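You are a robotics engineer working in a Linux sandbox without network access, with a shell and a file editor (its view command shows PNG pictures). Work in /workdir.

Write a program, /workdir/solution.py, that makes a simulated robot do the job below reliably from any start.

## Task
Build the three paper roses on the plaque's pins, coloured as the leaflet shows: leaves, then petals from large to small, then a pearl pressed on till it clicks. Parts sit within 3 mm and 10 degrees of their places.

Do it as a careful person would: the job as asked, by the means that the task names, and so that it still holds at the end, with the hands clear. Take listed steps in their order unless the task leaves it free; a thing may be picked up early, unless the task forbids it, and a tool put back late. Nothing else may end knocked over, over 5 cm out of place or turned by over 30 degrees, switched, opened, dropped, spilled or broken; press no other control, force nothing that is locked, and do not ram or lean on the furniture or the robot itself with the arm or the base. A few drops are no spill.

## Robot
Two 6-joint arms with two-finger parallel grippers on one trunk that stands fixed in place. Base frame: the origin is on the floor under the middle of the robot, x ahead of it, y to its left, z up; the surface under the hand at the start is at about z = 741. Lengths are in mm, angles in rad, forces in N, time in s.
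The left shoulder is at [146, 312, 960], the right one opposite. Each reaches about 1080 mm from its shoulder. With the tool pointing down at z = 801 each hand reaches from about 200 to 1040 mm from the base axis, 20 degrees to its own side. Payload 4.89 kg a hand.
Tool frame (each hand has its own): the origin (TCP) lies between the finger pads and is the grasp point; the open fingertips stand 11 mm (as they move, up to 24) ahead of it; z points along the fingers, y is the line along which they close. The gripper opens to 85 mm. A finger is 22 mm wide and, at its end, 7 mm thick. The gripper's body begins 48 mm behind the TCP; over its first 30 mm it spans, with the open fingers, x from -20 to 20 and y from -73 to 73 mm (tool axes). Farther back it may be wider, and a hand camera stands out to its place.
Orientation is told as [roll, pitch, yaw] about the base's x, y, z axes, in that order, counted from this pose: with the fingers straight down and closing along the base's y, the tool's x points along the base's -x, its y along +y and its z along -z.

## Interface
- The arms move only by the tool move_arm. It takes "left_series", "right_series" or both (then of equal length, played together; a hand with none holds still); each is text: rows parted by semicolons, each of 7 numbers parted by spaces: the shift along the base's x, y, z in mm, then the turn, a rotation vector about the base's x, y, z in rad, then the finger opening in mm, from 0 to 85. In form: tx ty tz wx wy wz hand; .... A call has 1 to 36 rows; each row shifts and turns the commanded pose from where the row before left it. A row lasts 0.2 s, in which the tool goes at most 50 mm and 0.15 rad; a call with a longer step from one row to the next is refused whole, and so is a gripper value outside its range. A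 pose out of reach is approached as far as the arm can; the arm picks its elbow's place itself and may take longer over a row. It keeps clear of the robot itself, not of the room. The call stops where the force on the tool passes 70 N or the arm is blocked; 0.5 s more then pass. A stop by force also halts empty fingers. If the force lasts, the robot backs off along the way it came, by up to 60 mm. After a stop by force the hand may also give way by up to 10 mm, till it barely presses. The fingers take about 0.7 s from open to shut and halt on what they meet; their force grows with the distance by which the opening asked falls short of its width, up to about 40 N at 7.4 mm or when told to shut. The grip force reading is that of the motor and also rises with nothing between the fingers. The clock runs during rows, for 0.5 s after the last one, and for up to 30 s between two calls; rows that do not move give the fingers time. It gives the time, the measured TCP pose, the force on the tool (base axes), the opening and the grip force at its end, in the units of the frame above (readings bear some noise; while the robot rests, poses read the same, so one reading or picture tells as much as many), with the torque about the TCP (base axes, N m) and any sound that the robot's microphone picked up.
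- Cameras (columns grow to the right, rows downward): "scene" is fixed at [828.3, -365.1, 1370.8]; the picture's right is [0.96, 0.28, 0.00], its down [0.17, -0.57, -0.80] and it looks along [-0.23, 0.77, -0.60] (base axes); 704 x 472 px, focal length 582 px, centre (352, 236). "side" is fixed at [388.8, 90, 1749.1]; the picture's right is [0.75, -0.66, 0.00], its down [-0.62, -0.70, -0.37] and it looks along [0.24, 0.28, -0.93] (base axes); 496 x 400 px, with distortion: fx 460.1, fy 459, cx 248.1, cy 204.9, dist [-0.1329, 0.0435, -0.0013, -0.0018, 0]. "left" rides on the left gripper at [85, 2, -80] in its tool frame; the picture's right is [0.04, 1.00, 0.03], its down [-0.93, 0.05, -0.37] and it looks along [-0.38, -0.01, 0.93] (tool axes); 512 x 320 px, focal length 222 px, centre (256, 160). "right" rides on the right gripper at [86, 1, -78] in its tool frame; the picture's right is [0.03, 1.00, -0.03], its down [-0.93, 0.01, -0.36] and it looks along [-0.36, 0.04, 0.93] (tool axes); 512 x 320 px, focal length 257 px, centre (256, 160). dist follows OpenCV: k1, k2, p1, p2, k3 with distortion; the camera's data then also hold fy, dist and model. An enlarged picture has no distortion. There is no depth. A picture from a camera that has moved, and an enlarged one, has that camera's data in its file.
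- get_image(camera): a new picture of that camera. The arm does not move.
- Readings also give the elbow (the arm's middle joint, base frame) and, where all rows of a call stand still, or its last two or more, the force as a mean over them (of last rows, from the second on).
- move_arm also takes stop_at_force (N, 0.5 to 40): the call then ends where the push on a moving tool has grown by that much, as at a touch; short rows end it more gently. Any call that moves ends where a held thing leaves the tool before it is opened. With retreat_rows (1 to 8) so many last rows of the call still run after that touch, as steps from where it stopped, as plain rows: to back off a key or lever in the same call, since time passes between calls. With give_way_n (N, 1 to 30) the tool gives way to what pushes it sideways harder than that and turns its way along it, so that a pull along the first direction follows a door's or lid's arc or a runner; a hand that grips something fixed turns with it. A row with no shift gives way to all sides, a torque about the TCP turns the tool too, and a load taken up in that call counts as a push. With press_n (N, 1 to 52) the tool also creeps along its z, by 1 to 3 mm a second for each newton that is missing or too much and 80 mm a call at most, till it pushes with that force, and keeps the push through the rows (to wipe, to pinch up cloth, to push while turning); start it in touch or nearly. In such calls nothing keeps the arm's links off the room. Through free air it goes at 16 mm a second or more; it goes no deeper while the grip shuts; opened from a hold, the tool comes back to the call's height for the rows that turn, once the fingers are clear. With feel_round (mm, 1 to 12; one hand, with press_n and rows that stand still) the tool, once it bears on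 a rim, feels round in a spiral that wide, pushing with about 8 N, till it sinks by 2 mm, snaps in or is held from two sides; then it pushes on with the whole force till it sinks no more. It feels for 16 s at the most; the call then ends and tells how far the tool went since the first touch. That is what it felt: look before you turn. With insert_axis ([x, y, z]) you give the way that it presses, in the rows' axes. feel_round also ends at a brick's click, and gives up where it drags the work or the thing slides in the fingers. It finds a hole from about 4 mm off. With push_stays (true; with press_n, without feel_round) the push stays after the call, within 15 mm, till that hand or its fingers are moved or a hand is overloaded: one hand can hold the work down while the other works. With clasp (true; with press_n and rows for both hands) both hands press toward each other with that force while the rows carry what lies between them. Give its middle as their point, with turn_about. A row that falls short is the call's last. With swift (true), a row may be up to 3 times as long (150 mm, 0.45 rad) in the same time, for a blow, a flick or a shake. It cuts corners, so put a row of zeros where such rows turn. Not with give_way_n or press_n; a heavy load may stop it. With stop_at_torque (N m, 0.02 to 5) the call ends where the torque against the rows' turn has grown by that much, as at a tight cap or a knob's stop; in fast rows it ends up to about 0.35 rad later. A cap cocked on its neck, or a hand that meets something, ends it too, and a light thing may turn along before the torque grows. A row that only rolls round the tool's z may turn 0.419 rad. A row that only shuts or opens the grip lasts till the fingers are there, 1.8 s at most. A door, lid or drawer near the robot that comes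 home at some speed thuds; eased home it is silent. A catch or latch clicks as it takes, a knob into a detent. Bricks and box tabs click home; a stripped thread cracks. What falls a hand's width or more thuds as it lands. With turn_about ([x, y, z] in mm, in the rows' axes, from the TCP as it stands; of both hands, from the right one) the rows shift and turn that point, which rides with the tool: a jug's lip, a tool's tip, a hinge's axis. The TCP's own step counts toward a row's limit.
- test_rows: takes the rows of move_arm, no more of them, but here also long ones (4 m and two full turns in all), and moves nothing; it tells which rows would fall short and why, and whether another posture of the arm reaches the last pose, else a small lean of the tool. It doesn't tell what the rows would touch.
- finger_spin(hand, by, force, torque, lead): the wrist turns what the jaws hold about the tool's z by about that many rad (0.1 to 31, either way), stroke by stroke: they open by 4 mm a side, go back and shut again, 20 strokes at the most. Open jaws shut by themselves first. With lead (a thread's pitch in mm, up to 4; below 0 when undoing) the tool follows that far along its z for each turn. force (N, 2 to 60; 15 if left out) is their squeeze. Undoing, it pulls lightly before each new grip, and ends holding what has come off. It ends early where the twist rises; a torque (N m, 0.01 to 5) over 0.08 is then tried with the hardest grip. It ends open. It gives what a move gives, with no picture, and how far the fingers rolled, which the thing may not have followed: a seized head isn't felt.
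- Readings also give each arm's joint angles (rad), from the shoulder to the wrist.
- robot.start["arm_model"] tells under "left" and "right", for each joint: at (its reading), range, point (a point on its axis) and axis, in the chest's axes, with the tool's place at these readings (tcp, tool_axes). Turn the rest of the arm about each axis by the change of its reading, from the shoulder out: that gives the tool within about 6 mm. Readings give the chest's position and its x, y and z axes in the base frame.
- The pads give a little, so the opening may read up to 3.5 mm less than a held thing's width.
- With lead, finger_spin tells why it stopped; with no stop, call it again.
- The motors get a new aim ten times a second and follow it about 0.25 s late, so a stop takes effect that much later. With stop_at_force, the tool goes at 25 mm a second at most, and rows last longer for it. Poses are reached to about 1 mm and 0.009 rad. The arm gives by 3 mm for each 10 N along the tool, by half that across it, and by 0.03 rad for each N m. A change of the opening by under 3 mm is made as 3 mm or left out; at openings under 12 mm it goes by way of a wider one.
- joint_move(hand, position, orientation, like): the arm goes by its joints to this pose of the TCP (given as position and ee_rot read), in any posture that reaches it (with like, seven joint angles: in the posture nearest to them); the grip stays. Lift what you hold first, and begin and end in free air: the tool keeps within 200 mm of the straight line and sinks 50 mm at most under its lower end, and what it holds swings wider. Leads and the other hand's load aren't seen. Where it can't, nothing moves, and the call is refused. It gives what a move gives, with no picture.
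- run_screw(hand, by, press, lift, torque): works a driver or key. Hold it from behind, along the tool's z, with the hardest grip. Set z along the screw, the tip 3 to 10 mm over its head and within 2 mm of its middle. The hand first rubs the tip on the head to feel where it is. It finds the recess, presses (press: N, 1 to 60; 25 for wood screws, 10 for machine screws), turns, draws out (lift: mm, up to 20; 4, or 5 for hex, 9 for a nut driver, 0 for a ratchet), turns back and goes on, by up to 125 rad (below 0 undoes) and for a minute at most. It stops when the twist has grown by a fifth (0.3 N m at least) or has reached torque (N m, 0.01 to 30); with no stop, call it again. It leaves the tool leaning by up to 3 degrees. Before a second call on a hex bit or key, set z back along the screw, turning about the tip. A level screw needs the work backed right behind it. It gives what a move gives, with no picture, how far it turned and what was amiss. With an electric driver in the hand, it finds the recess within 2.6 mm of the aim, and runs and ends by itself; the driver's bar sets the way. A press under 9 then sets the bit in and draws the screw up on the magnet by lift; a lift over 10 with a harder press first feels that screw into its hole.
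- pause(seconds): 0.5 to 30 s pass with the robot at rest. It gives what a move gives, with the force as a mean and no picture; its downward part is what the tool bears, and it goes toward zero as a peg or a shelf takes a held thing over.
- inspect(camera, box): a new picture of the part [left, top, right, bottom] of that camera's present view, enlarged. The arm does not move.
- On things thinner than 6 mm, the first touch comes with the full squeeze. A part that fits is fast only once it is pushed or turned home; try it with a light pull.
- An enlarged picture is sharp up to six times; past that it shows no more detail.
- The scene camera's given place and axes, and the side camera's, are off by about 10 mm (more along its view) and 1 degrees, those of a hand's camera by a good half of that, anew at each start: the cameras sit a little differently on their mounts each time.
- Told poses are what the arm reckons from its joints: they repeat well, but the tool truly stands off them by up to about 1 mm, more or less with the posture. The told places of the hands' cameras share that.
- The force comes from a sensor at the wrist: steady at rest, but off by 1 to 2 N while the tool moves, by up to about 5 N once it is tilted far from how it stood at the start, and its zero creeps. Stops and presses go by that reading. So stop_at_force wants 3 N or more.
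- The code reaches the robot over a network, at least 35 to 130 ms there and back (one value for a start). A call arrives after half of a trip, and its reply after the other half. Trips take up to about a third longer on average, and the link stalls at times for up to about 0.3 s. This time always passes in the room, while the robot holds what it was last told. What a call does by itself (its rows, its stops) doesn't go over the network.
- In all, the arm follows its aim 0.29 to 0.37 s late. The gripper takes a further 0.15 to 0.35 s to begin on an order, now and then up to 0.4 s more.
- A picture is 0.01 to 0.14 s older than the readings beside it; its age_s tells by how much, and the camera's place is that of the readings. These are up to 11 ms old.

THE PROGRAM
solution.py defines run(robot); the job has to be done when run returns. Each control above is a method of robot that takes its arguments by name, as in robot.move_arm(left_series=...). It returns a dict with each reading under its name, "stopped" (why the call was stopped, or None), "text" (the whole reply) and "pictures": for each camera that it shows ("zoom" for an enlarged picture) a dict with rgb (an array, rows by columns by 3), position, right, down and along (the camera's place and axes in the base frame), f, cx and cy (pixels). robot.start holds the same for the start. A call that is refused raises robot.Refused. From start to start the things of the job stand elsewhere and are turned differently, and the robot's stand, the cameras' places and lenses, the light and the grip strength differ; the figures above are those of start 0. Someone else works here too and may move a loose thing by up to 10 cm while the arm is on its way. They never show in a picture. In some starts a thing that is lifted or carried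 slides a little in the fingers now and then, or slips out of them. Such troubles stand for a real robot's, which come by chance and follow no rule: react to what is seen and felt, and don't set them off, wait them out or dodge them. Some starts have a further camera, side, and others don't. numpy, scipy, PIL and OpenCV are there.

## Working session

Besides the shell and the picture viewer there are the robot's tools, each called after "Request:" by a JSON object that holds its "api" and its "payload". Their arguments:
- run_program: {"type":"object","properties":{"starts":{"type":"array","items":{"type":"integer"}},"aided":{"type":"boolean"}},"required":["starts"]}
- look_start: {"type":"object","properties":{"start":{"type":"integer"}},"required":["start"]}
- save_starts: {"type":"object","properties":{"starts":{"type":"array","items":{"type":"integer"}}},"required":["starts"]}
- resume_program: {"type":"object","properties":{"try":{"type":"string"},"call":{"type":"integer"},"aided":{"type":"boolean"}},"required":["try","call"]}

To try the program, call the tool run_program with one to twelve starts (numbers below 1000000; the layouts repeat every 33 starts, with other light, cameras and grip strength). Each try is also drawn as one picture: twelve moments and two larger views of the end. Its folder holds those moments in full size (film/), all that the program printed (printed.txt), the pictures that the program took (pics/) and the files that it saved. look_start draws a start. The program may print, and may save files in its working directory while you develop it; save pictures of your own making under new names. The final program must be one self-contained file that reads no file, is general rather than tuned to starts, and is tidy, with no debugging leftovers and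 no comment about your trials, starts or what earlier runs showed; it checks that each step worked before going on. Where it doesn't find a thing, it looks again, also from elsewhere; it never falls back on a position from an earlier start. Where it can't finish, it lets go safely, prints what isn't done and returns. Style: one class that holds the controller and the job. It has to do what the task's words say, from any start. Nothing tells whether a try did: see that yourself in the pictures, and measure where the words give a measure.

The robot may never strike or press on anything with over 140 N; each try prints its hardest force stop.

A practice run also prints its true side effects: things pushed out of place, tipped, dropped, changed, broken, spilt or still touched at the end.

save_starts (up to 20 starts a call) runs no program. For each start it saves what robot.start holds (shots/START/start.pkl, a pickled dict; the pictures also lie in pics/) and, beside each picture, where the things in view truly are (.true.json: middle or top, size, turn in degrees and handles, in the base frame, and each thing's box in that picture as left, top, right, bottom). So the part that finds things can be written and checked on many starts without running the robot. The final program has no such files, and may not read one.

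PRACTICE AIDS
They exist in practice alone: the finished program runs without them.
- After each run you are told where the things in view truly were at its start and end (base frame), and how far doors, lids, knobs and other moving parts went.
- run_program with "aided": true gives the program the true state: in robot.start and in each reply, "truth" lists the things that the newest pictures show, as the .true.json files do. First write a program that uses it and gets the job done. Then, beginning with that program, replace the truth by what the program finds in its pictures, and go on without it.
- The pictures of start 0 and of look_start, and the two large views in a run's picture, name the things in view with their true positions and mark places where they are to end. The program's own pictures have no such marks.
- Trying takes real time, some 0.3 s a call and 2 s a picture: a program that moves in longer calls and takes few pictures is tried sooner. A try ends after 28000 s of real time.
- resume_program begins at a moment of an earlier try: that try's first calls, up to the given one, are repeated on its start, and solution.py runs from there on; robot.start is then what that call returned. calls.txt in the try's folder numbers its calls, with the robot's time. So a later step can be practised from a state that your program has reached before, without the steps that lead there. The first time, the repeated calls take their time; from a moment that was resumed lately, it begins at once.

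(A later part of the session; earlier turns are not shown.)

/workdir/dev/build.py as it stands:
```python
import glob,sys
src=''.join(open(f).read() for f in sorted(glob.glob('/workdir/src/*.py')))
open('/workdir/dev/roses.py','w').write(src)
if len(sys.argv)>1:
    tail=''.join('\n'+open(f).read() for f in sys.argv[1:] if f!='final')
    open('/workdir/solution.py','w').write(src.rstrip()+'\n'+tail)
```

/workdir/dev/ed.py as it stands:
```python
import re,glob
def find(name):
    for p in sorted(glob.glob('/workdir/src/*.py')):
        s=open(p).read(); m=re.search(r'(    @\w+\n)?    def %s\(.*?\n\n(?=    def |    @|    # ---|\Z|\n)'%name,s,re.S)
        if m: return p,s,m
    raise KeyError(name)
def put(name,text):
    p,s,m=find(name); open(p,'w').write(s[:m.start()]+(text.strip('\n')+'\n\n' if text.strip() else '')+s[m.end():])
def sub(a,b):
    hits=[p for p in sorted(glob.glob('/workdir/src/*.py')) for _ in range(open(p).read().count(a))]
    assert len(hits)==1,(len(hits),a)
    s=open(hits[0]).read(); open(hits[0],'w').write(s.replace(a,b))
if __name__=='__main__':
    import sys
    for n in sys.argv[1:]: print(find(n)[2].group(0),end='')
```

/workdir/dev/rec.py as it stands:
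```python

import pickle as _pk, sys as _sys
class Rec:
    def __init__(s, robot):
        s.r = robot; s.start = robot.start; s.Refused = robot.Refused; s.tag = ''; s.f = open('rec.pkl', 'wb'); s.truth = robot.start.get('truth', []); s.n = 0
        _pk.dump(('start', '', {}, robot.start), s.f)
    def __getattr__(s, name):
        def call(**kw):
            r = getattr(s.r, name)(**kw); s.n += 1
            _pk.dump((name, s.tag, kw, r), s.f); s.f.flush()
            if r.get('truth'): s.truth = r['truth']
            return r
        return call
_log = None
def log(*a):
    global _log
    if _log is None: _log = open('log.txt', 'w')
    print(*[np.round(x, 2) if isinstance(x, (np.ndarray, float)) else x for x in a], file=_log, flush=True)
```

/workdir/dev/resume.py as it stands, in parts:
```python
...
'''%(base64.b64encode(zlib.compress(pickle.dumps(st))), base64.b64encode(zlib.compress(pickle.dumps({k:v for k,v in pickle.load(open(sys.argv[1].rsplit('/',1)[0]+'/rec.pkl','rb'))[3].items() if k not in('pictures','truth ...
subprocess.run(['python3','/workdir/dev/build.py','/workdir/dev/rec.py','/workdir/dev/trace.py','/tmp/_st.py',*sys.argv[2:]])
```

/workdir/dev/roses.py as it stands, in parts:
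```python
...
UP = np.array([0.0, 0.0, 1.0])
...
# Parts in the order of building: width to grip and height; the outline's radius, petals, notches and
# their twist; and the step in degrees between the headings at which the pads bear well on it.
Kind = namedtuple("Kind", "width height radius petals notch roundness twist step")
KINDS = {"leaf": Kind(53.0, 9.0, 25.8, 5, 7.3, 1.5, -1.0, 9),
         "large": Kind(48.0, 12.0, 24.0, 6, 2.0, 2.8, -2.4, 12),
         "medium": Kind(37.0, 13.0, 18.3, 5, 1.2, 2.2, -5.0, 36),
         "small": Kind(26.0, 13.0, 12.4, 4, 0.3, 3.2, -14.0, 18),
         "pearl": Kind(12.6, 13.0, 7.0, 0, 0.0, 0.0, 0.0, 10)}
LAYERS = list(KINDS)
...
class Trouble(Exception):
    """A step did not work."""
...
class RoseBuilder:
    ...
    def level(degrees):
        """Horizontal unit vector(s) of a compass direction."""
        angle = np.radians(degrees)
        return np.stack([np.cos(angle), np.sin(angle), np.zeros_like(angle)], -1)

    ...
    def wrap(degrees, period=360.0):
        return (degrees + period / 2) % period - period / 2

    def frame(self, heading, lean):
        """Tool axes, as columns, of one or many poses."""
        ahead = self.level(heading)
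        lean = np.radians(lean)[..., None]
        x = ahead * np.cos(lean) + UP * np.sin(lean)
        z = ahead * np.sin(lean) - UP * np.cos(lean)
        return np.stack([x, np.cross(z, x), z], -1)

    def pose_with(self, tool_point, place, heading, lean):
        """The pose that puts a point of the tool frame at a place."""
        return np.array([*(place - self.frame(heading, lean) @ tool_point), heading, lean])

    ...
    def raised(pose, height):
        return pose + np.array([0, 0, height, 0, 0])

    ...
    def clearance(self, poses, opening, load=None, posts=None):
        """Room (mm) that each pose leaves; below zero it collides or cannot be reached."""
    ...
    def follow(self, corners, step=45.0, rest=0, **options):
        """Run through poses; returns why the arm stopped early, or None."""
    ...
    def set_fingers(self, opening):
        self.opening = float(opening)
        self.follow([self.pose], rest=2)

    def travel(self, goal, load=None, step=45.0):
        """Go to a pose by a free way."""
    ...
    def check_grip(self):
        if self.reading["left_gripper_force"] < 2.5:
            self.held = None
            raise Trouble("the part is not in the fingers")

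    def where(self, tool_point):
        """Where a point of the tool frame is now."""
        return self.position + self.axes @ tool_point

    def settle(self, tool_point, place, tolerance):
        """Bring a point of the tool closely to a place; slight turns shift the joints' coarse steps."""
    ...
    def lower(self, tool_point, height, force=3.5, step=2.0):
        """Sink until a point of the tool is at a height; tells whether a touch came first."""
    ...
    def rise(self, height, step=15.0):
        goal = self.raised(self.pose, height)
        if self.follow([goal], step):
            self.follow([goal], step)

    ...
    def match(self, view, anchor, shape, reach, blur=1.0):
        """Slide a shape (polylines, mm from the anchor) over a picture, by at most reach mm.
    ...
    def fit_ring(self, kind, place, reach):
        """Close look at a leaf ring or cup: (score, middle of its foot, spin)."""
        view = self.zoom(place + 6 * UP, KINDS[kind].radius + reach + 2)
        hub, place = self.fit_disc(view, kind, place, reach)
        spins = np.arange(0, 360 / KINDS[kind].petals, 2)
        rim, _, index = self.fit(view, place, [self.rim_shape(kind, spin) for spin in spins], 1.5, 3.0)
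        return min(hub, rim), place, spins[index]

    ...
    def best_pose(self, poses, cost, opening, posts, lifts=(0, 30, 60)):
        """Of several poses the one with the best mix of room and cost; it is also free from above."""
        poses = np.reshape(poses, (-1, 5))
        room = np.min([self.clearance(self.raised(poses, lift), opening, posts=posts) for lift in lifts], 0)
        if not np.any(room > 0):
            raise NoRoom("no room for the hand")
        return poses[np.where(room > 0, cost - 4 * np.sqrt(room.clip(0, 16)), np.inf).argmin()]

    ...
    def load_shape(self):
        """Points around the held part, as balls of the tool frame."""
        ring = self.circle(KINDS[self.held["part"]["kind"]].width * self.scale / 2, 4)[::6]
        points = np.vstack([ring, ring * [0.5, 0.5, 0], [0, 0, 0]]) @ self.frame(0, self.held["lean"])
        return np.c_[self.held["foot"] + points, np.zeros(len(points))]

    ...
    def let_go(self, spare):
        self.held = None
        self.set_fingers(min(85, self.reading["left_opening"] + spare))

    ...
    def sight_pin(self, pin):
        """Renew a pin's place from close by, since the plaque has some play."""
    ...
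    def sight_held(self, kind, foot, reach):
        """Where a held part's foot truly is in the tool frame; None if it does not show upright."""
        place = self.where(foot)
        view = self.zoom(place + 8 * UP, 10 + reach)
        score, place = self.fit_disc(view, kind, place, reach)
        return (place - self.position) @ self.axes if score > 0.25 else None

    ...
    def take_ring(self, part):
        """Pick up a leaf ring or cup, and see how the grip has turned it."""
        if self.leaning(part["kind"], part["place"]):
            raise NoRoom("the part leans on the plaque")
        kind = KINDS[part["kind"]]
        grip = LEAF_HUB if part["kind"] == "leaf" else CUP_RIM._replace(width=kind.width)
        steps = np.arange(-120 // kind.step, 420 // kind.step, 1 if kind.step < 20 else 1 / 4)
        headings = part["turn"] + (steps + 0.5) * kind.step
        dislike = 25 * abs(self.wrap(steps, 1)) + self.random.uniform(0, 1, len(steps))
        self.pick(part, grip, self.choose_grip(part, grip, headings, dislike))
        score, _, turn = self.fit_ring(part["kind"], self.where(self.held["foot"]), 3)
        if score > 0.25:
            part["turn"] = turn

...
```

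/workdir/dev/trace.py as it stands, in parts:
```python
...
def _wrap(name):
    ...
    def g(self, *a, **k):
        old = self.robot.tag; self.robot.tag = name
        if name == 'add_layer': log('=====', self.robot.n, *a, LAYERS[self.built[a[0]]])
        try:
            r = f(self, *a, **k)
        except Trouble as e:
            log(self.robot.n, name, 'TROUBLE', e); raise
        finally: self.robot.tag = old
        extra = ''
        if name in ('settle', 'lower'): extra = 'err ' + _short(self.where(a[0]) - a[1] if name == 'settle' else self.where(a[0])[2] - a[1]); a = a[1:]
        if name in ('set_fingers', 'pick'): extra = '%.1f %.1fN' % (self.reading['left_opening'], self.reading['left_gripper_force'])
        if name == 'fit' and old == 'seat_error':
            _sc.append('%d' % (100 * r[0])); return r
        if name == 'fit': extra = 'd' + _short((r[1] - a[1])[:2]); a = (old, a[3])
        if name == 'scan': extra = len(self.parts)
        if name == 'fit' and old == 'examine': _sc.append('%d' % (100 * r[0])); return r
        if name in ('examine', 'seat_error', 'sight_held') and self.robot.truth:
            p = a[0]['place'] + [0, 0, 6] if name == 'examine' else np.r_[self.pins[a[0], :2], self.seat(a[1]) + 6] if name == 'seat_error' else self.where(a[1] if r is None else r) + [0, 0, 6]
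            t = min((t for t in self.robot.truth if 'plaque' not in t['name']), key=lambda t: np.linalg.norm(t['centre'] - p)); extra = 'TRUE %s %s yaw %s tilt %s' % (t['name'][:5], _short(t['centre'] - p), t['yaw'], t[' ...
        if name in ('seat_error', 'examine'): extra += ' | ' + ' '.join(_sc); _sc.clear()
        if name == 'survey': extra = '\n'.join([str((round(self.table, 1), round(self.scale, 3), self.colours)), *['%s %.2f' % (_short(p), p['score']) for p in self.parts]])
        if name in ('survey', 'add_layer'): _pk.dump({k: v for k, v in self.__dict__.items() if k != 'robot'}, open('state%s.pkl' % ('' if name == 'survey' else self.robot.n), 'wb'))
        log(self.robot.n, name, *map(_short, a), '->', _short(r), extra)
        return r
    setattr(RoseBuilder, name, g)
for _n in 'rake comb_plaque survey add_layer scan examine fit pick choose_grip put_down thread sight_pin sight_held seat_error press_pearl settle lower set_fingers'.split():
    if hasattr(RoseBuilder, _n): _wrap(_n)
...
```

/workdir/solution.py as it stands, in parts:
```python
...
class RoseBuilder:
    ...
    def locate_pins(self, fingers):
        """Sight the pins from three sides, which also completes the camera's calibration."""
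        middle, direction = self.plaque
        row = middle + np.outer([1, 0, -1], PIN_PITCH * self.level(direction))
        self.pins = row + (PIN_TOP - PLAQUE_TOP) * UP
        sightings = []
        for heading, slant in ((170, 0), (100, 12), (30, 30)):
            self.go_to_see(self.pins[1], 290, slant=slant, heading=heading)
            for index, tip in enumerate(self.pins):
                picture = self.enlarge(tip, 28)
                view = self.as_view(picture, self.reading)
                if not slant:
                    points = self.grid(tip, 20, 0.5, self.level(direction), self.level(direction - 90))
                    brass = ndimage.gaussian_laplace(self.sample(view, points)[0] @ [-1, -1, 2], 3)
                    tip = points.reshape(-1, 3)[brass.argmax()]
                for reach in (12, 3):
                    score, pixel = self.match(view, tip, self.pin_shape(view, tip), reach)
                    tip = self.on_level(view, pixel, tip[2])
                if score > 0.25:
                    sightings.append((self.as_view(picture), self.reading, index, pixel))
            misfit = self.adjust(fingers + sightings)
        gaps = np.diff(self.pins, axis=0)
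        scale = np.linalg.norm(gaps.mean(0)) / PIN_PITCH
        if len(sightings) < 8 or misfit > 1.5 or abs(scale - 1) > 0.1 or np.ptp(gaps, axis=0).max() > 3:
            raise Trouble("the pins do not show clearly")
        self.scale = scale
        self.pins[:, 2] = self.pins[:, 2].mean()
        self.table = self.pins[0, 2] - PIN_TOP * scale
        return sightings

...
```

```bash
cd /workdir && grep "pick {\|sight_held small\|lower .* 4 3\|TROUBLE the part is not" runs/037_start155/log.txt | cut -c1-150 | head -44; grep -h "pick {small" runs/034_*/log.txt | awk '{print $(NF-1), $NF}' | tr '\n' ';'
```

```text
15 pick {small pink [634.8 306.8 731.6] 64.00} G26/10 [630.8 300.2 758.6 55.0 35.0] -> None 25.2 8.9N
20 sight_held small [-8.6 -0.0 26.7] 8 -> [-8.7 -0.2 26.7] TRUE small [0.3 0.6 1.2] yaw -8.0 tilt 0
27 lower 760.71 4 3 -> True err 4.19
53 pick {small yellow [551.3 296.0 731.6] 80.00} G26/10 [546.4 289.7 758.6 51.0 35.0] -> None 25.7 8.1N
58 sight_held small [-9.0 -0.0 26.4] 8 -> [-9.0 -0.1 26.4] TRUE small [-0.1 -0.1 0.7] yaw -97.0 tilt 0
64 lower 760.71 4 3 -> True err 4.03
90 pick {small purple [837.0 264.2 731.6] 74.00} G26/10 [837.7 256.3 758.6 92.0 35.0] -> None 24.7 6.0N
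95 sight_held small [-9.2 -0.0 26.1] 8 -> [-9.4 -0.1 26.0] TRUE small [0.2 0.2 0.7] yaw -6.0 tilt 0
101 lower 760.71 4 3 -> True err 4.33
129 pick {small pink [593.3 206.2 731.6] 2.00} G26/10 [587.9 200.4 758.6 43.0 35.0] -> None 25.2 9.6N
134 sight_held small [-8.9 -0.0 26.2] 8 -> [-8.8 -0.2 26.3] TRUE small [-0.1 -0.4 0.5] yaw -4.0 tilt 0
138 lower 760.71 4 3 -> True err 4.68
166 pick {small yellow [549.3 171.5 731.6] 2.00} G26/10 [546.1 164.7 758.6 63.0 35.0] -> None 25.7 8.0N
171 sight_held small [-9.1 0.0 26.7] 8 -> [-8.8 -0.1 26.9] TRUE small [0.2 -0.4 0.7] yaw -94.0 tilt 0
176 lower 760.71 4 3 -> True err 3.92
202 pick {small purple [579.1 268.1 731.6] 86.00} G26/10 [571.7 265.3 758.6 19.0 35.0] -> None 25.7 8.3N
207 sight_held small [-9.2 0.0 27.2] 8 -> [-9.3 -0.3 27.1] TRUE small [0.6 -0.3 1.1] yaw -8.0 tilt 0
211 lower 760.71 4 3 -> True err 3.37
238 pick {small pink [613.6 202.1 731.6] 4.00} G26/10 [609.1 195.9 758.6 52.0 35.0] -> None 25.7 9.1N
243 sight_held small [-8.8 -0.0 26.7] 8 -> [-8.5 -0.2 26.9] TRUE small [0.1 -0.1 -0.1] yaw -4.0 tilt 0
248 lower 760.71 4 3 -> True err 4.19
274 pick {small yellow [569.3 168.4 731.6] 2.00} G26/10 [564.0 162.5 758.6 45.0 35.0] -> None 25.7 7.4N
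279 sight_held small [-9.2 0.0 27.0] 8 -> [-9.1 -0.3 27.0] TRUE small [0.2 0.4 1.0] yaw -91.0 tilt 0
283 lower 760.71 4 3 -> True err 3.63
310 pick {small purple [560.2 248.9 731.6] 80.00} G26/10 [564.6 242.2 758.6 123.0 35.0] -> None 25.7 8.0N
315 sight_held small [-9.6 -0.0 26.9] 8 -> [-9.7 -0.5 26.8] TRUE small [0.7 0.1 0.5] yaw -4.0 tilt 0
320 lower 760.71 4 3 -> True err 3.51
406 pick {small yellow [592.0 185.3 731.6] 84.00} G26/10 [589.2 178.1 758.6 64.0 35.0] -> None 25.7 8.3N
411 sight_held small [-9.4 -0.0 26.9] 8 -> [-9.4 -0.4 26.9] TRUE small [0.0 -0.2 0.7] yaw -95.0 tilt 0
415 lower 760.71 4 3 -> True err 3.66
445 pick {small purple [554.5 249.8 731.6] 86.00} G26/10 [552.5 242.1 758.6 73.0 35.0] -> None 25.2 8.9N
450 sight_held small [-9.5 -0.0 25.8] 8 -> [-9.4 0.0 25.9] TRUE small [-0.0 0.4 0.7] yaw -7.0 tilt 0
455 lower 760.71 4 3 -> True err 4.29
622 pick {small purple [593.2 205.1 731.6] 88.00} G26/10 [588.7 198.7 758.6 52.0 35.0] -> None 25.7 8.2N
627 sight_held small [-9.5 -0.0 26.3] 8 -> [-9.2 -0.2 26.6] TRUE small [0.3 -0.7 0.9] yaw -7.0 tilt 0
631 lower 760.71 4 3 -> True err 3.93
25.2 10.1N;25.5 12.8N;26.0 7.1N;26.3 7.9N;26.0 5.9N;26.3 5.1N;26.9 5.9N;26.4 7.9N;27.2 5.7N;25.2 8.3N;24.4 5.8N;25.2 8.1N;26.4 8.4N;26.4 6.0N;26.4 6.5N;25.2 8.6N;25.7 8.5N;25.2 8.7N;26.8 10.1N;26.0 6.4N;26.8 6.6N;25.9 10.3N;26.5 5.2N;26.5 7.0N;26.4 9.4N;26.8 7.5N;26.8 7.2N;25.2 5.9N;24.7 10.2N;24.7 8.4N;25.6 9.1N;24.8 7.5N;25.2 6.6N;25.6 6.7N;25.9 10.1N;25.9 10.4N;
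```

```bash
cd /workdir && python3 - <<'EOF'
import sys,re; sys.path.insert(0,'dev')
from ed import *
sub('''# their twist; and the step in degrees between the headings at which the pads bear well on it.
Kind = namedtuple("Kind", "width height radius petals notch roundness twist step")''','''# their twist; and the first of the headings at which the pads bear well on it, and their step.
Kind = namedtuple("Kind", "width height radius petals notch roundness twist first step")''')
sub('-1.0, 9)','-1.0, 4.5, 9)'); sub('-2.4, 12)','-2.4, 6, 12)'); sub('-5.0, 36)','-5.0, 18, 36)'); sub('-14.0, 18)','-13.0, 0, 18)'); sub('0.0, 0.0, 0.0, 10)','0.0, 0.0, 0.0, 0, 10)')
sub('part["turn"] + (steps + 0.5) * kind.step','part["turn"] + kind.first + steps * kind.step')
put('thread','''    def other_posts(self, pin):
        posts = self.posts()
        return posts[np.linalg.norm(posts[:, :2] - self.pins[pin, :2], axis=1) > 1]

    def carry_to(self, pin):
        """Bring the held part beside a pin's tip, with its petals pointing as the leaflet shows."""
        part, foot = self.held["part"], self.held["foot"]
        kind, width = KINDS[part["kind"]], self.held["grip"].width * self.scale
        seat = np.array([*self.pins[pin, :2], self.seat(self.built[pin])])
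        headings, askew = np.arange(-24.0, 420, 6), 0
        if kind.petals:
            as_drawn = self.held["heading"] + self.rose_turn - part["turn"]
            headings += as_drawn % 6
            askew = abs(self.wrap(headings - as_drawn, 360 / kind.petals))
        poses = np.array([self.pose_with(foot, seat + 4 * UP, heading, self.pose[4]) for heading in headings])
        behind = np.c_[-(kind.radius + 16) * self.level(headings), np.zeros((len(poses), 2))]
        waiting = self.raised(poses + behind, self.pins[pin, 2] + 6 - seat[2])
        load = self.load_shape()
        cramped = self.clearance(waiting, width, load) < 3
        cost = abs(headings - self.pose[3]) / 40 + 1.5 * askew + 200 * cramped
        pose = self.best_pose(poses, cost, width + 8, self.other_posts(pin))
        self.travel(waiting[list(headings).index(pose[3])], load, 30)

    def thread(self, pin):
        """Lower the held part over a pin and let go of it there."""
        kind, grip, foot = self.held["part"]["kind"], self.held["grip"], self.held["foot"]
        self.carry_to(pin)
        self.sight_pin(pin)
        for attempt in range(4):
            tip = self.pins[pin] + np.r_[self.random.normal(size=2), 0] * 0.3 * attempt
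            self.settle(foot, tip + 8 * UP, 1.5)
            foot = self.sight_held(kind, foot, 8)
            if foot is None:
                raise Trouble("the part has shifted in the fingers")
            self.settle(foot, tip + 3 * UP, 0.45)
            self.lower(foot, tip[2] - 6, step=1)
            if self.where(foot)[2] < tip[2] - 3.5:
                break
            self.rise(8)
            self.check_grip()
        else:
            raise Trouble("the part does not go over the pin")
        if self.lower(foot, self.seat(self.built[pin]) + 0.5, 4, 3) and kind != "pearl":
            self.rise(1.5)
        self.let_go(min(8, grip.spare + 1))
        if kind != "pearl":
            self.true_up(pin, kind, grip, foot)
        self.rise(self.pins[pin, 2] + 28 - self.where(foot)[2])

    def true_up(self, pin, kind, grip, foot):
        """Where a part has turned on its pin as the fingers opened, grip it again and turn it back."""
        seat = np.array([*self.pins[pin, :2], self.seat(self.built[pin])])
        for _ in range(2):
            score, _, turn = self.fit_ring(kind, seat, 3)
            error = self.wrap(self.rose_turn - turn, 360 / KINDS[kind].petals)
            heading, lean = self.pose[3:]
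            pose = self.pose_with(foot, self.pose[:3] + self.frame(heading, lean) @ foot, heading + error, lean)
            opening = self.opening
            if score < 0.3 or abs(error) < 5.5 or self.clearance(
                    self.raised(pose, 4), opening, posts=self.other_posts(pin)) < 0:
                return
            self.set_fingers(grip.width * self.scale - grip.squeeze)
            self.follow([pose], rest=1, stop_at_force=8)
            self.set_fingers(opening)
''')
s=open('dev/trace.py').read().replace("'rake comb_plaque","'true_up fit_ring rake comb_plaque").replace("        if name == 'scan': extra","        if name == 'fit_ring':\n            t = min(self.robot.truth, key=lambda t: np.linalg.norm(t['centre'] - r[1]) + 99 * (not t['name'].startswith(a[0]))); extra = '%s SPINERR %.0f OFF %.0f' % (old, self.wrap(r[2] - t['yaw'], 360 / KINDS[a[0]].petals), self.wrap(t['yaw'] - self.rose_turn, 360 / KINDS[a[0]].petals))\n        if name == 'fit' and old == 'fit_ring': return r\n        if name == 'scan': extra")
open('dev/trace.py','w').write(s)
EOF
python3 dev/build.py dev/rec.py dev/trace.py && python3 -c "import solution"
```

```text
(no output)
```

Request:
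{"api": "run_program", "payload": {"starts": [31907,24518,10237,215530,91775,158], "aided": true}}

```text
start 31907: the program ran to its end; ended at 848 s after 628 calls; force stops 0; side effects: none; picture: runs/038_start31907/film.png
truly, at the start (base frame, mm): leaf ring middle [953.0, 432.0, 745.0], turned 151.0 degrees; leaf ring middle [841.0, 486.0, 745.0], turned 49.0 degrees; leaf ring middle [833.0, 37.0, 745.0], turned 74.0 degrees; large petal cup middle [1007.0, 389.0, 746.0], turned 48.0 degrees; large petal cup middle [937.0, 215.0, 746.0], turned 11.0 degrees; large petal cup middle [897.0, 370.0, 746.0], turned -103.0 degrees; medium petal cup middle [630.0, 404.0, 746.0], turned -30.0 degrees; medium petal cup middle [878.0, 288.0, 746.0], turned -16.0 degrees; medium petal cup middle [610.0, 310.0, 746.0], turned 23.0 degrees; small petal cup middle [819.0, 554.0, 747.0], turned -60.0 degrees; small petal cup middle [716.0, 529.0, 747.0], turned -109.0 degrees; small petal cup middle [770.0, 102.0, 747.0], turned -8.0 degrees; pearl stud middle [884.0, 109.0, 746.0], turned 81.0 degrees; pearl stud middle [868.0, 146.0, 746.0], turned -26.0 degrees; pearl stud middle [704.0, 122.0, 746.0], turned -134.0 degrees; street lamp middle [606.0, -91.0, 790.0], turned -109.0 degrees
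truly, at the end (base frame, mm): leaf ring middle [796.0, 304.0, 756.0], turned -174.0 degrees; leaf ring middle [812.0, 374.0, 756.0], turned 43.0 degrees; leaf ring middle [780.0, 235.0, 756.0], turned 114.0 degrees; large petal cup middle [812.0, 374.0, 763.0], turned 78.0 degrees; large petal cup middle [796.0, 304.0, 763.0], turned 16.0 degrees; large petal cup middle [779.0, 235.0, 763.0], turned -103.0 degrees; medium petal cup middle [813.0, 374.0, 769.0], turned -31.0 degrees; medium petal cup middle [796.0, 304.0, 769.0], turned -29.0 degrees; medium petal cup middle [780.0, 234.0, 769.0], turned 41.0 degrees; small petal cup middle [812.0, 374.0, 775.0], turned -110.0 degrees; small petal cup middle [796.0, 304.0, 775.0], turned -101.0 degrees; small petal cup middle [780.0, 234.0, 775.0], turned -5.0 degrees; pearl stud middle [780.0, 234.0, 784.0], turned 99.0 degrees; pearl stud middle [812.0, 374.0, 784.0], turned 49.0 degrees; pearl stud middle [796.0, 304.0, 784.0], turned 75.0 degrees; door plaque middle [787.0, 306.0, 761.0], turned -103.0 degrees
all three roses are built
spin [1, 2, 1, 1, -1, 0, 0, 2, 0, -7, 2, 8] tilt 0

start 24518: the program ran to its end; ended at 887 s after 639 calls; force stops 0; side effects: none; picture: runs/038_start24518/film.png
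truly, at the start (base frame, mm): leaf ring middle [787.0, 344.0, 743.0], turned 91.0 degrees; leaf ring middle [330.0, 512.0, 743.0], turned 149.0 degrees; leaf ring middle [695.0, 468.0, 743.0], turned -52.0 degrees; large petal cup middle [499.0, 354.0, 744.0], turned -100.0 degrees; large petal cup middle [551.0, 613.0, 744.0], turned -45.0 degrees; large petal cup middle [432.0, 464.0, 744.0], turned -128.0 degrees; medium petal cup middle [701.0, 550.0, 745.0], turned 126.0 degrees; medium petal cup middle [858.0, 333.0, 745.0], turned 19.0 degrees; medium petal cup middle [759.0, 259.0, 745.0], turned 40.0 degrees; small petal cup middle [709.0, 612.0, 745.0], turned -35.0 degrees; small petal cup middle [852.0, 496.0, 745.0], turned -113.0 degrees; small petal cup middle [437.0, 265.0, 745.0], turned -131.0 degrees; pearl stud middle [784.0, 581.0, 745.0], turned 50.0 degrees; pearl stud middle [724.0, 312.0, 745.0], turned 161.0 degrees; pearl stud middle [706.0, 107.0, 745.0], turned 179.0 degrees; short shop wall middle [697.0, 13.0, 785.0], turned -87.0 degrees
truly, at the end (base frame, mm): leaf ring middle [612.0, 368.0, 755.0], turned 128.0 degrees; leaf ring middle [617.0, 292.0, 755.0], turned 127.0 degrees; leaf ring middle [608.0, 443.0, 755.0], turned -88.0 degrees; large petal cup middle [608.0, 443.0, 762.0], turned -88.0 degrees; large petal cup middle [612.0, 368.0, 762.0], turned -24.0 degrees; large petal cup middle [616.0, 293.0, 762.0], turned -148.0 degrees; medium petal cup middle [608.0, 443.0, 769.0], turned 133.0 degrees; medium petal cup middle [612.0, 368.0, 769.0], turned 60.0 degrees; medium petal cup middle [616.0, 293.0, 769.0], turned 58.0 degrees; small petal cup middle [608.0, 444.0, 775.0], turned 8.0 degrees; small petal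 cup middle [612.0, 368.0, 775.0], turned -85.0 degrees; small petal cup middle [617.0, 292.0, 775.0], turned -175.0 degrees; pearl stud middle [612.0, 368.0, 784.0], turned 71.0 degrees; pearl stud middle [608.0, 443.0, 784.0], turned 81.0 degrees; pearl stud middle [616.0, 292.0, 784.0], turned 95.0 degrees; door plaque middle [602.0, 367.0, 760.0], turned -87.0 degrees
all three roses are built
spin [-1, -2, -1, -1, 3, -1, 4, 3, 1, 5, 2, 2] tilt 0

start 10237: the program ran to its end; ended at 869 s after 616 calls; force stops 0; side effects: none; picture: runs/038_start10237/film.png
truly, at the start (base frame, mm): leaf ring middle [956.0, 123.0, 744.0], turned -152.0 degrees; leaf ring middle [596.0, 202.0, 744.0], turned 122.0 degrees; leaf ring middle [663.0, 244.0, 744.0], turned 7.0 degrees; large petal cup middle [613.0, 344.0, 745.0], turned -6.0 degrees; large petal cup middle [601.0, 513.0, 745.0], turned -139.0 degrees; large petal cup middle [646.0, 565.0, 745.0], turned 136.0 degrees; medium petal cup middle [903.0, 209.0, 746.0], turned -96.0 degrees; medium petal cup middle [923.0, 276.0, 746.0], turned -171.0 degrees; medium petal cup middle [655.0, 653.0, 746.0], turned 60.0 degrees; small petal cup middle [886.0, 457.0, 746.0], turned -42.0 degrees; small petal cup middle [722.0, 187.0, 746.0], turned -178.0 degrees; small petal cup middle [911.0, 656.0, 746.0], turned -100.0 degrees; pearl stud middle [837.0, 590.0, 745.0], turned 90.0 degrees; pearl stud middle [852.0, 425.0, 745.0], turned -6.0 degrees; pearl stud middle [940.0, 396.0, 745.0], turned 165.0 degrees; short shop wall middle [745.0, 35.0, 783.0], turned -42.0 degrees
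truly, at the end (base frame, mm): leaf ring middle [760.0, 344.0, 755.0], turned -163.0 degrees; leaf ring middle [760.0, 416.0, 755.0], turned 126.0 degrees; leaf ring middle [761.0, 488.0, 755.0], turned -18.0 degrees; large petal cup middle [761.0, 488.0, 762.0], turned 27.0 degrees; large petal cup middle [760.0, 416.0, 762.0], turned -150.0 degrees; large petal cup middle [760.0, 344.0, 762.0], turned 151.0 degrees; medium petal cup middle [761.0, 488.0, 768.0], turned -88.0 degrees; medium petal cup middle [761.0, 416.0, 768.0], turned -163.0 degrees; medium petal cup middle [760.0, 344.0, 768.0], turned 54.0 degrees; small petal cup middle [761.0, 488.0, 774.0], turned -2.0 degrees; small petal cup middle [760.0, 416.0, 774.0], turned 179.0 degrees; small petal cup middle [760.0, 344.0, 774.0], turned -89.0 degrees; pearl stud middle [760.0, 344.0, 783.0], turned 79.0 degrees; pearl stud middle [761.0, 488.0, 783.0], turned 92.0 degrees; pearl stud middle [760.0, 416.0, 783.0], turned 93.0 degrees; door plaque middle [751.0, 416.0, 760.0], turned -90.0 degrees
all three roses are built
spin [-1, 0, 0, -3, 0, 1, 2, -1, 0, -2, -1, 1] tilt 0

start 215530: the program ran to its end; ended at 894 s after 622 calls; force stops 0; side effects: none; picture: runs/038_start215530/film.png
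truly, at the start (base frame, mm): leaf ring middle [956.0, 123.0, 744.0], turned -152.0 degrees; leaf ring middle [596.0, 202.0, 744.0], turned 122.0 degrees; leaf ring middle [663.0, 244.0, 744.0], turned 7.0 degrees; large petal cup middle [613.0, 344.0, 745.0], turned -6.0 degrees; large petal cup middle [601.0, 513.0, 745.0], turned -139.0 degrees; large petal cup middle [646.0, 565.0, 745.0], turned 136.0 degrees; medium petal cup middle [903.0, 209.0, 746.0], turned -96.0 degrees; medium petal cup middle [923.0, 276.0, 746.0], turned -171.0 degrees; medium petal cup middle [655.0, 653.0, 746.0], turned 60.0 degrees; small petal cup middle [886.0, 457.0, 746.0], turned -42.0 degrees; small petal cup middle [722.0, 187.0, 746.0], turned -178.0 degrees; small petal cup middle [911.0, 656.0, 746.0], turned -100.0 degrees; pearl stud middle [837.0, 590.0, 745.0], turned 90.0 degrees; pearl stud middle [852.0, 425.0, 745.0], turned -6.0 degrees; pearl stud middle [940.0, 396.0, 745.0], turned 165.0 degrees; short shop wall middle [745.0, 35.0, 783.0], turned -42.0 degrees
truly, at the end (base frame, mm): leaf ring middle [761.0, 343.0, 755.0], turned -162.0 degrees; leaf ring middle [760.0, 416.0, 755.0], turned 126.0 degrees; leaf ring middle [761.0, 488.0, 755.0], turned -19.0 degrees; large petal cup middle [760.0, 488.0, 762.0], turned 27.0 degrees; large petal cup middle [761.0, 416.0, 762.0], turned -89.0 degrees; large petal cup middle [761.0, 343.0, 762.0], turned 151.0 degrees; medium petal cup middle [761.0, 487.0, 768.0], turned -89.0 degrees; medium petal cup middle [760.0, 415.0, 768.0], turned -161.0 degrees; medium petal cup middle [761.0, 343.0, 768.0], turned 54.0 degrees; small petal cup middle [761.0, 488.0, 774.0], turned 0.0 degrees; small petal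 cup middle [761.0, 416.0, 774.0], turned -178.0 degrees; small petal cup middle [761.0, 344.0, 774.0], turned -90.0 degrees; pearl stud middle [760.0, 343.0, 783.0], turned 81.0 degrees; pearl stud middle [761.0, 487.0, 783.0], turned 98.0 degrees; pearl stud middle [760.0, 415.0, 783.0], turned 48.0 degrees; door plaque middle [751.0, 415.0, 760.0], turned -90.0 degrees
all three roses are built
spin [0, 0, -1, -3, 1, 1, 1, 1, 0, 0, 2, 0] tilt 0

start 91775: the program ran to its end; ended at 860 s after 602 calls; force stops 0; side effects: none; picture: runs/038_start91775/film.png
truly, at the start (base frame, mm): leaf ring middle [521.0, 94.0, 754.0], turned -95.0 degrees; leaf ring middle [819.0, 589.0, 754.0], turned 52.0 degrees; leaf ring middle [789.0, 175.0, 754.0], turned -93.0 degrees; large petal cup middle [778.0, 418.0, 755.0], turned -143.0 degrees; large petal cup middle [804.0, 42.0, 755.0], turned 75.0 degrees; large petal cup middle [519.0, 444.0, 755.0], turned 53.0 degrees; medium petal cup middle [793.0, 240.0, 755.0], turned -126.0 degrees; medium petal cup middle [537.0, 277.0, 755.0], turned -50.0 degrees; medium petal cup middle [454.0, 419.0, 755.0], turned -58.0 degrees; small petal cup middle [547.0, 212.0, 755.0], turned -86.0 degrees; small petal cup middle [909.0, 461.0, 755.0], turned -64.0 degrees; small petal cup middle [553.0, 371.0, 755.0], turned 67.0 degrees; pearl stud middle [611.0, 112.0, 755.0], turned 22.0 degrees; pearl stud middle [900.0, 393.0, 755.0], turned -29.0 degrees; pearl stud middle [683.0, 106.0, 755.0], turned -53.0 degrees; street lamp middle [674.0, -137.0, 794.0], turned -92.0 degrees
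truly, at the end (base frame, mm): leaf ring middle [691.0, 248.0, 765.0], turned -89.0 degrees; leaf ring middle [689.0, 395.0, 765.0], turned 57.0 degrees; leaf ring middle [690.0, 322.0, 765.0], turned -89.0 degrees; large petal cup middle [688.0, 395.0, 772.0], turned 153.0 degrees; large petal cup middle [690.0, 322.0, 772.0], turned 152.0 degrees; large petal cup middle [691.0, 248.0, 772.0], turned 91.0 degrees; medium petal cup middle [688.0, 396.0, 779.0], turned -87.0 degrees; medium petal cup middle [689.0, 322.0, 779.0], turned -16.0 degrees; medium petal cup middle [691.0, 248.0, 779.0], turned -90.0 degrees; small petal cup middle [688.0, 396.0, 785.0], turned -87.0 degrees; small petal cup middle [690.0, 322.0, 785.0], turned -92.0 degrees; small petal cup middle [691.0, 249.0, 785.0], turned 90.0 degrees; pearl stud middle [691.0, 248.0, 794.0], turned 80.0 degrees; pearl stud middle [688.0, 395.0, 794.0], turned 78.0 degrees; pearl stud middle [689.0, 322.0, 794.0], turned 79.0 degrees; door plaque middle [680.0, 322.0, 770.0], turned -89.0 degrees
all three roses are built
spin [0, 2, 0, 2, 1, 0, 2, 1, -1, 2, -3, -1] tilt 0

start 158: the program ran to its end; ended at 946 s after 636 calls; force stops 0; side effects: none; picture: runs/038_start158/film.png
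truly, at the start (base frame, mm): leaf ring middle [887.0, 407.0, 743.0], turned -93.0 degrees; leaf ring middle [540.0, 241.0, 743.0], turned -69.0 degrees; leaf ring middle [828.0, 247.0, 743.0], turned -75.0 degrees; large petal cup middle [742.0, 428.0, 744.0], turned 10.0 degrees; large petal cup middle [911.0, 218.0, 744.0], turned 127.0 degrees; large petal cup middle [457.0, 74.0, 744.0], turned 30.0 degrees; medium petal cup middle [476.0, 485.0, 745.0], turned -62.0 degrees; medium petal cup middle [597.0, 339.0, 745.0], turned -59.0 degrees; medium petal cup middle [880.0, 44.0, 745.0], turned 47.0 degrees; small petal cup middle [795.0, 110.0, 745.0], turned 95.0 degrees; small petal cup middle [649.0, -17.0, 745.0], turned 161.0 degrees; small petal cup middle [849.0, 132.0, 745.0], turned -89.0 degrees; pearl stud middle [725.0, 38.0, 744.0], turned -117.0 degrees; pearl stud middle [813.0, 362.0, 744.0], turned -91.0 degrees; pearl stud middle [932.0, 470.0, 744.0], turned -109.0 degrees; short shop wall middle [647.0, -100.0, 781.0], turned -85.0 degrees
truly, at the end (base frame, mm): leaf ring middle [688.0, 269.0, 755.0], turned -89.0 degrees; leaf ring middle [688.0, 344.0, 755.0], turned -90.0 degrees; leaf ring middle [689.0, 194.0, 755.0], turned 128.0 degrees; large petal cup middle [688.0, 344.0, 762.0], turned 32.0 degrees; large petal cup middle [688.0, 269.0, 762.0], turned 151.0 degrees; large petal cup middle [688.0, 195.0, 762.0], turned 30.0 degrees; medium petal cup middle [688.0, 344.0, 768.0], turned -87.0 degrees; medium petal cup middle [688.0, 269.0, 768.0], turned -16.0 degrees; medium petal cup middle [688.0, 195.0, 768.0], turned 58.0 degrees; small petal cup middle [688.0, 344.0, 774.0], turned 93.0 degrees; small petal cup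 middle [688.0, 270.0, 774.0], turned 96.0 degrees; small petal cup middle [689.0, 194.0, 774.0], turned -91.0 degrees; pearl stud middle [688.0, 269.0, 784.0], turned 68.0 degrees; pearl stud middle [688.0, 344.0, 784.0], turned 79.0 degrees; pearl stud middle [688.0, 194.0, 784.0], turned 83.0 degrees; door plaque middle [678.0, 269.0, 760.0], turned -90.0 degrees
trouble: the part is no longer where it was seen
trouble: the part is not in the fingers
all three roses are built
spin [1, 0, 2, 2, 1, 0, 3, 2, 4, 3, 6, -1] tilt 0
```

```bash
cd /workdir && python3 - <<'EOF'
import re,glob,collections,numpy as np
D=collections.defaultdict(list)
for f in sorted(glob.glob('runs/038_*/log.txt')):
    for l in open(f):
        m=re.match(r'\d+ fit_ring (\w+) .* -> \((\S+) .* (\w+) SPINERR (\S+) OFF (\S+)',l)
        if m and m[3]!='examine': D[m[3],m[1]].append([float(m[i]) for i in (2,4,5)])
for k,v in sorted(D.items()):
    v=np.array(v); print(k,len(v),'score min %.2f med %.2f'%(v[:,0].min(),np.median(v[:,0])),'err',v[:,1].min(),v[:,1].mean().round(1),v[:,1].max())
print(D['true_up','small'])
EOF
grep -B8 -A9 "TROUBLE the part is not in" runs/038_start158/log.txt | grep -v " fit" | cut -c1-140 | head -24
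```

```text
('add_layer', 'large') 18 score min 0.54 med 0.77 err -1.0 -0.1 1.0
('add_layer', 'leaf') 18 score min 0.26 med 0.36 err -1.0 -0.1 2.0
('add_layer', 'medium') 18 score min 0.57 med 0.72 err -2.0 -0.2 1.0
('add_layer', 'small') 18 score min 0.49 med 0.64 err -8.0 -1.1 1.0
('true_up', 'large') 18 score min 0.44 med 0.57 err -1.0 0.0 1.0
('true_up', 'leaf') 18 score min 0.24 med 0.30 err -1.0 0.4 2.0
('true_up', 'medium') 18 score min 0.19 med 0.33 err -5.0 -2.6 -1.0
('true_up', 'small') 19 score min 0.34 med 0.53 err -5.0 -0.5 2.0
[[0.4, 1.0, -1.0], [0.53, 1.0, -1.0], [0.61, 1.0, -1.0], [0.56, 0.0, -2.0], [0.65, -2.0, 2.0], [0.63, -1.0, -1.0], [0.41, 2.0, 0.0], [0.47, 0.0, 2.0], [0.63, 0.0, 0.0], [0.54, -5.0, -4.0], [0.49, -2.0, 5.0], [0.53, 2.0, -1.0], [0.58, -3.0, 2.0], [0.58, 0.0, -5.0], [0.53, 2.0, 3.0], [0.37, -3.0, 8.0], [0.47, 1.0, -0.0], [0.48, 2.0, -3.0], [0.34, -5.0, -0.0]]
137 examine {leaf green [889.3 318.9 738.0] 70.00} 70.00 -> True TRUE leaf  [-0.3 1.1 -1.0] yaw -74.0 tilt 0 | 
138 set_fingers 17.18 -> None 17.6 0.0N
139 settle [889.3 318.9 758.0] 0.80 -> None err [0.6 0.4 0.7]
140 lower 740.51 -> False err 0.27
145 settle [889.3 318.9 740.5] 0.45 -> None err [0.0 -0.2 -0.3]
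146 lower 734.01 3 0.50 -> True err 4.17
147 set_fingers 10.78 -> None 14.0 10.2N
149    !! stopped in row 2 (left hand): the held thing left the tool; the commanded pose is now the measured o [] [0.1, 0.6, -2.1] 10.0
150 pick TROUBLE the part is not in the fingers
150 add_layer TROUBLE the part is not in the fingers
151 set_fingers 14.00 -> None 14.0 0.2N
154 scan [885.5 313.9 833.1] -> None 14
===== 154 1 leaf
156 scan [886.9 406.3 738.0] 70 -> None 14
157 examine {leaf green [887.0 406.8 738.0] 50.00} -> True TRUE leaf  [-0.0 0.2 -1.0] yaw -93.0 tilt 0 | 
157 choose_grip {leaf green [887.0 406.8 738.0] 50.00} G13/4 arr arr -> [887.1 400.9 766.5 90.5 40.0] 
159 examine {leaf green [887.5 406.3 738.0] 50.00} 50.00 -> True TRUE leaf  [-0.5 0.7 -1.0] yaw -93.0 tilt 0 | 
```

```bash
cd /workdir && python3 - <<'EOF'
import sys,re; sys.path.insert(0,'dev')
from ed import *
put('true_up','''    def true_up(self, pin, kind, grip, foot):
        """Where a part has turned on its pin as the fingers opened, grip it again and turn it back."""
        seat = np.array([*self.pins[pin, :2], self.seat(self.built[pin])])
        pivot, opening = self.pose[:3] + self.frame(*self.pose[3:]) @ foot, self.opening
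        for _ in range(2):
            score, _, turn = self.fit_ring(kind, seat, 3)
            error = self.wrap(self.rose_turn - turn, 360 / KINDS[kind].petals)
            pose = self.pose_with(foot, pivot, self.pose[3] + error, self.pose[4])
            room = self.clearance(self.raised(pose, 4), opening, posts=self.other_posts(pin))
            if score < 0.2 or abs(error) < 5.5 or room < 0:
                return
            self.set_fingers(grip.width * self.scale - grip.squeeze)
            self.follow([pose], rest=1, stop_at_force=8)
            self.set_fingers(opening)
''')
sub('''        if score > 0.25:
            part["turn"] = turn''','''        if score > 0.2:
            part["turn"] = turn''')
import random; random.seed(5)
L=[0,1,3,4,5,6,9,10,12,14,15,16,17,18,20,22,24,25,27,28,30,31]
print([33*random.randrange(100,30000)+l for l in L])
EOF
python3 dev/build.py final && python3 -c "import solution" && md5sum solution.py && awk 'length>112' solution.py
```

```text
[676863, 279511, 805401, 390988, 863153, 749898, 913251, 803362, 708357, 576458, 34665, 912004, 506798, 842376, 272600, 705067, 59391, 977485, 172914, 125725, 405336, 510541]
29e9291e9171a87f6a398693da9785e0  solution.py
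```

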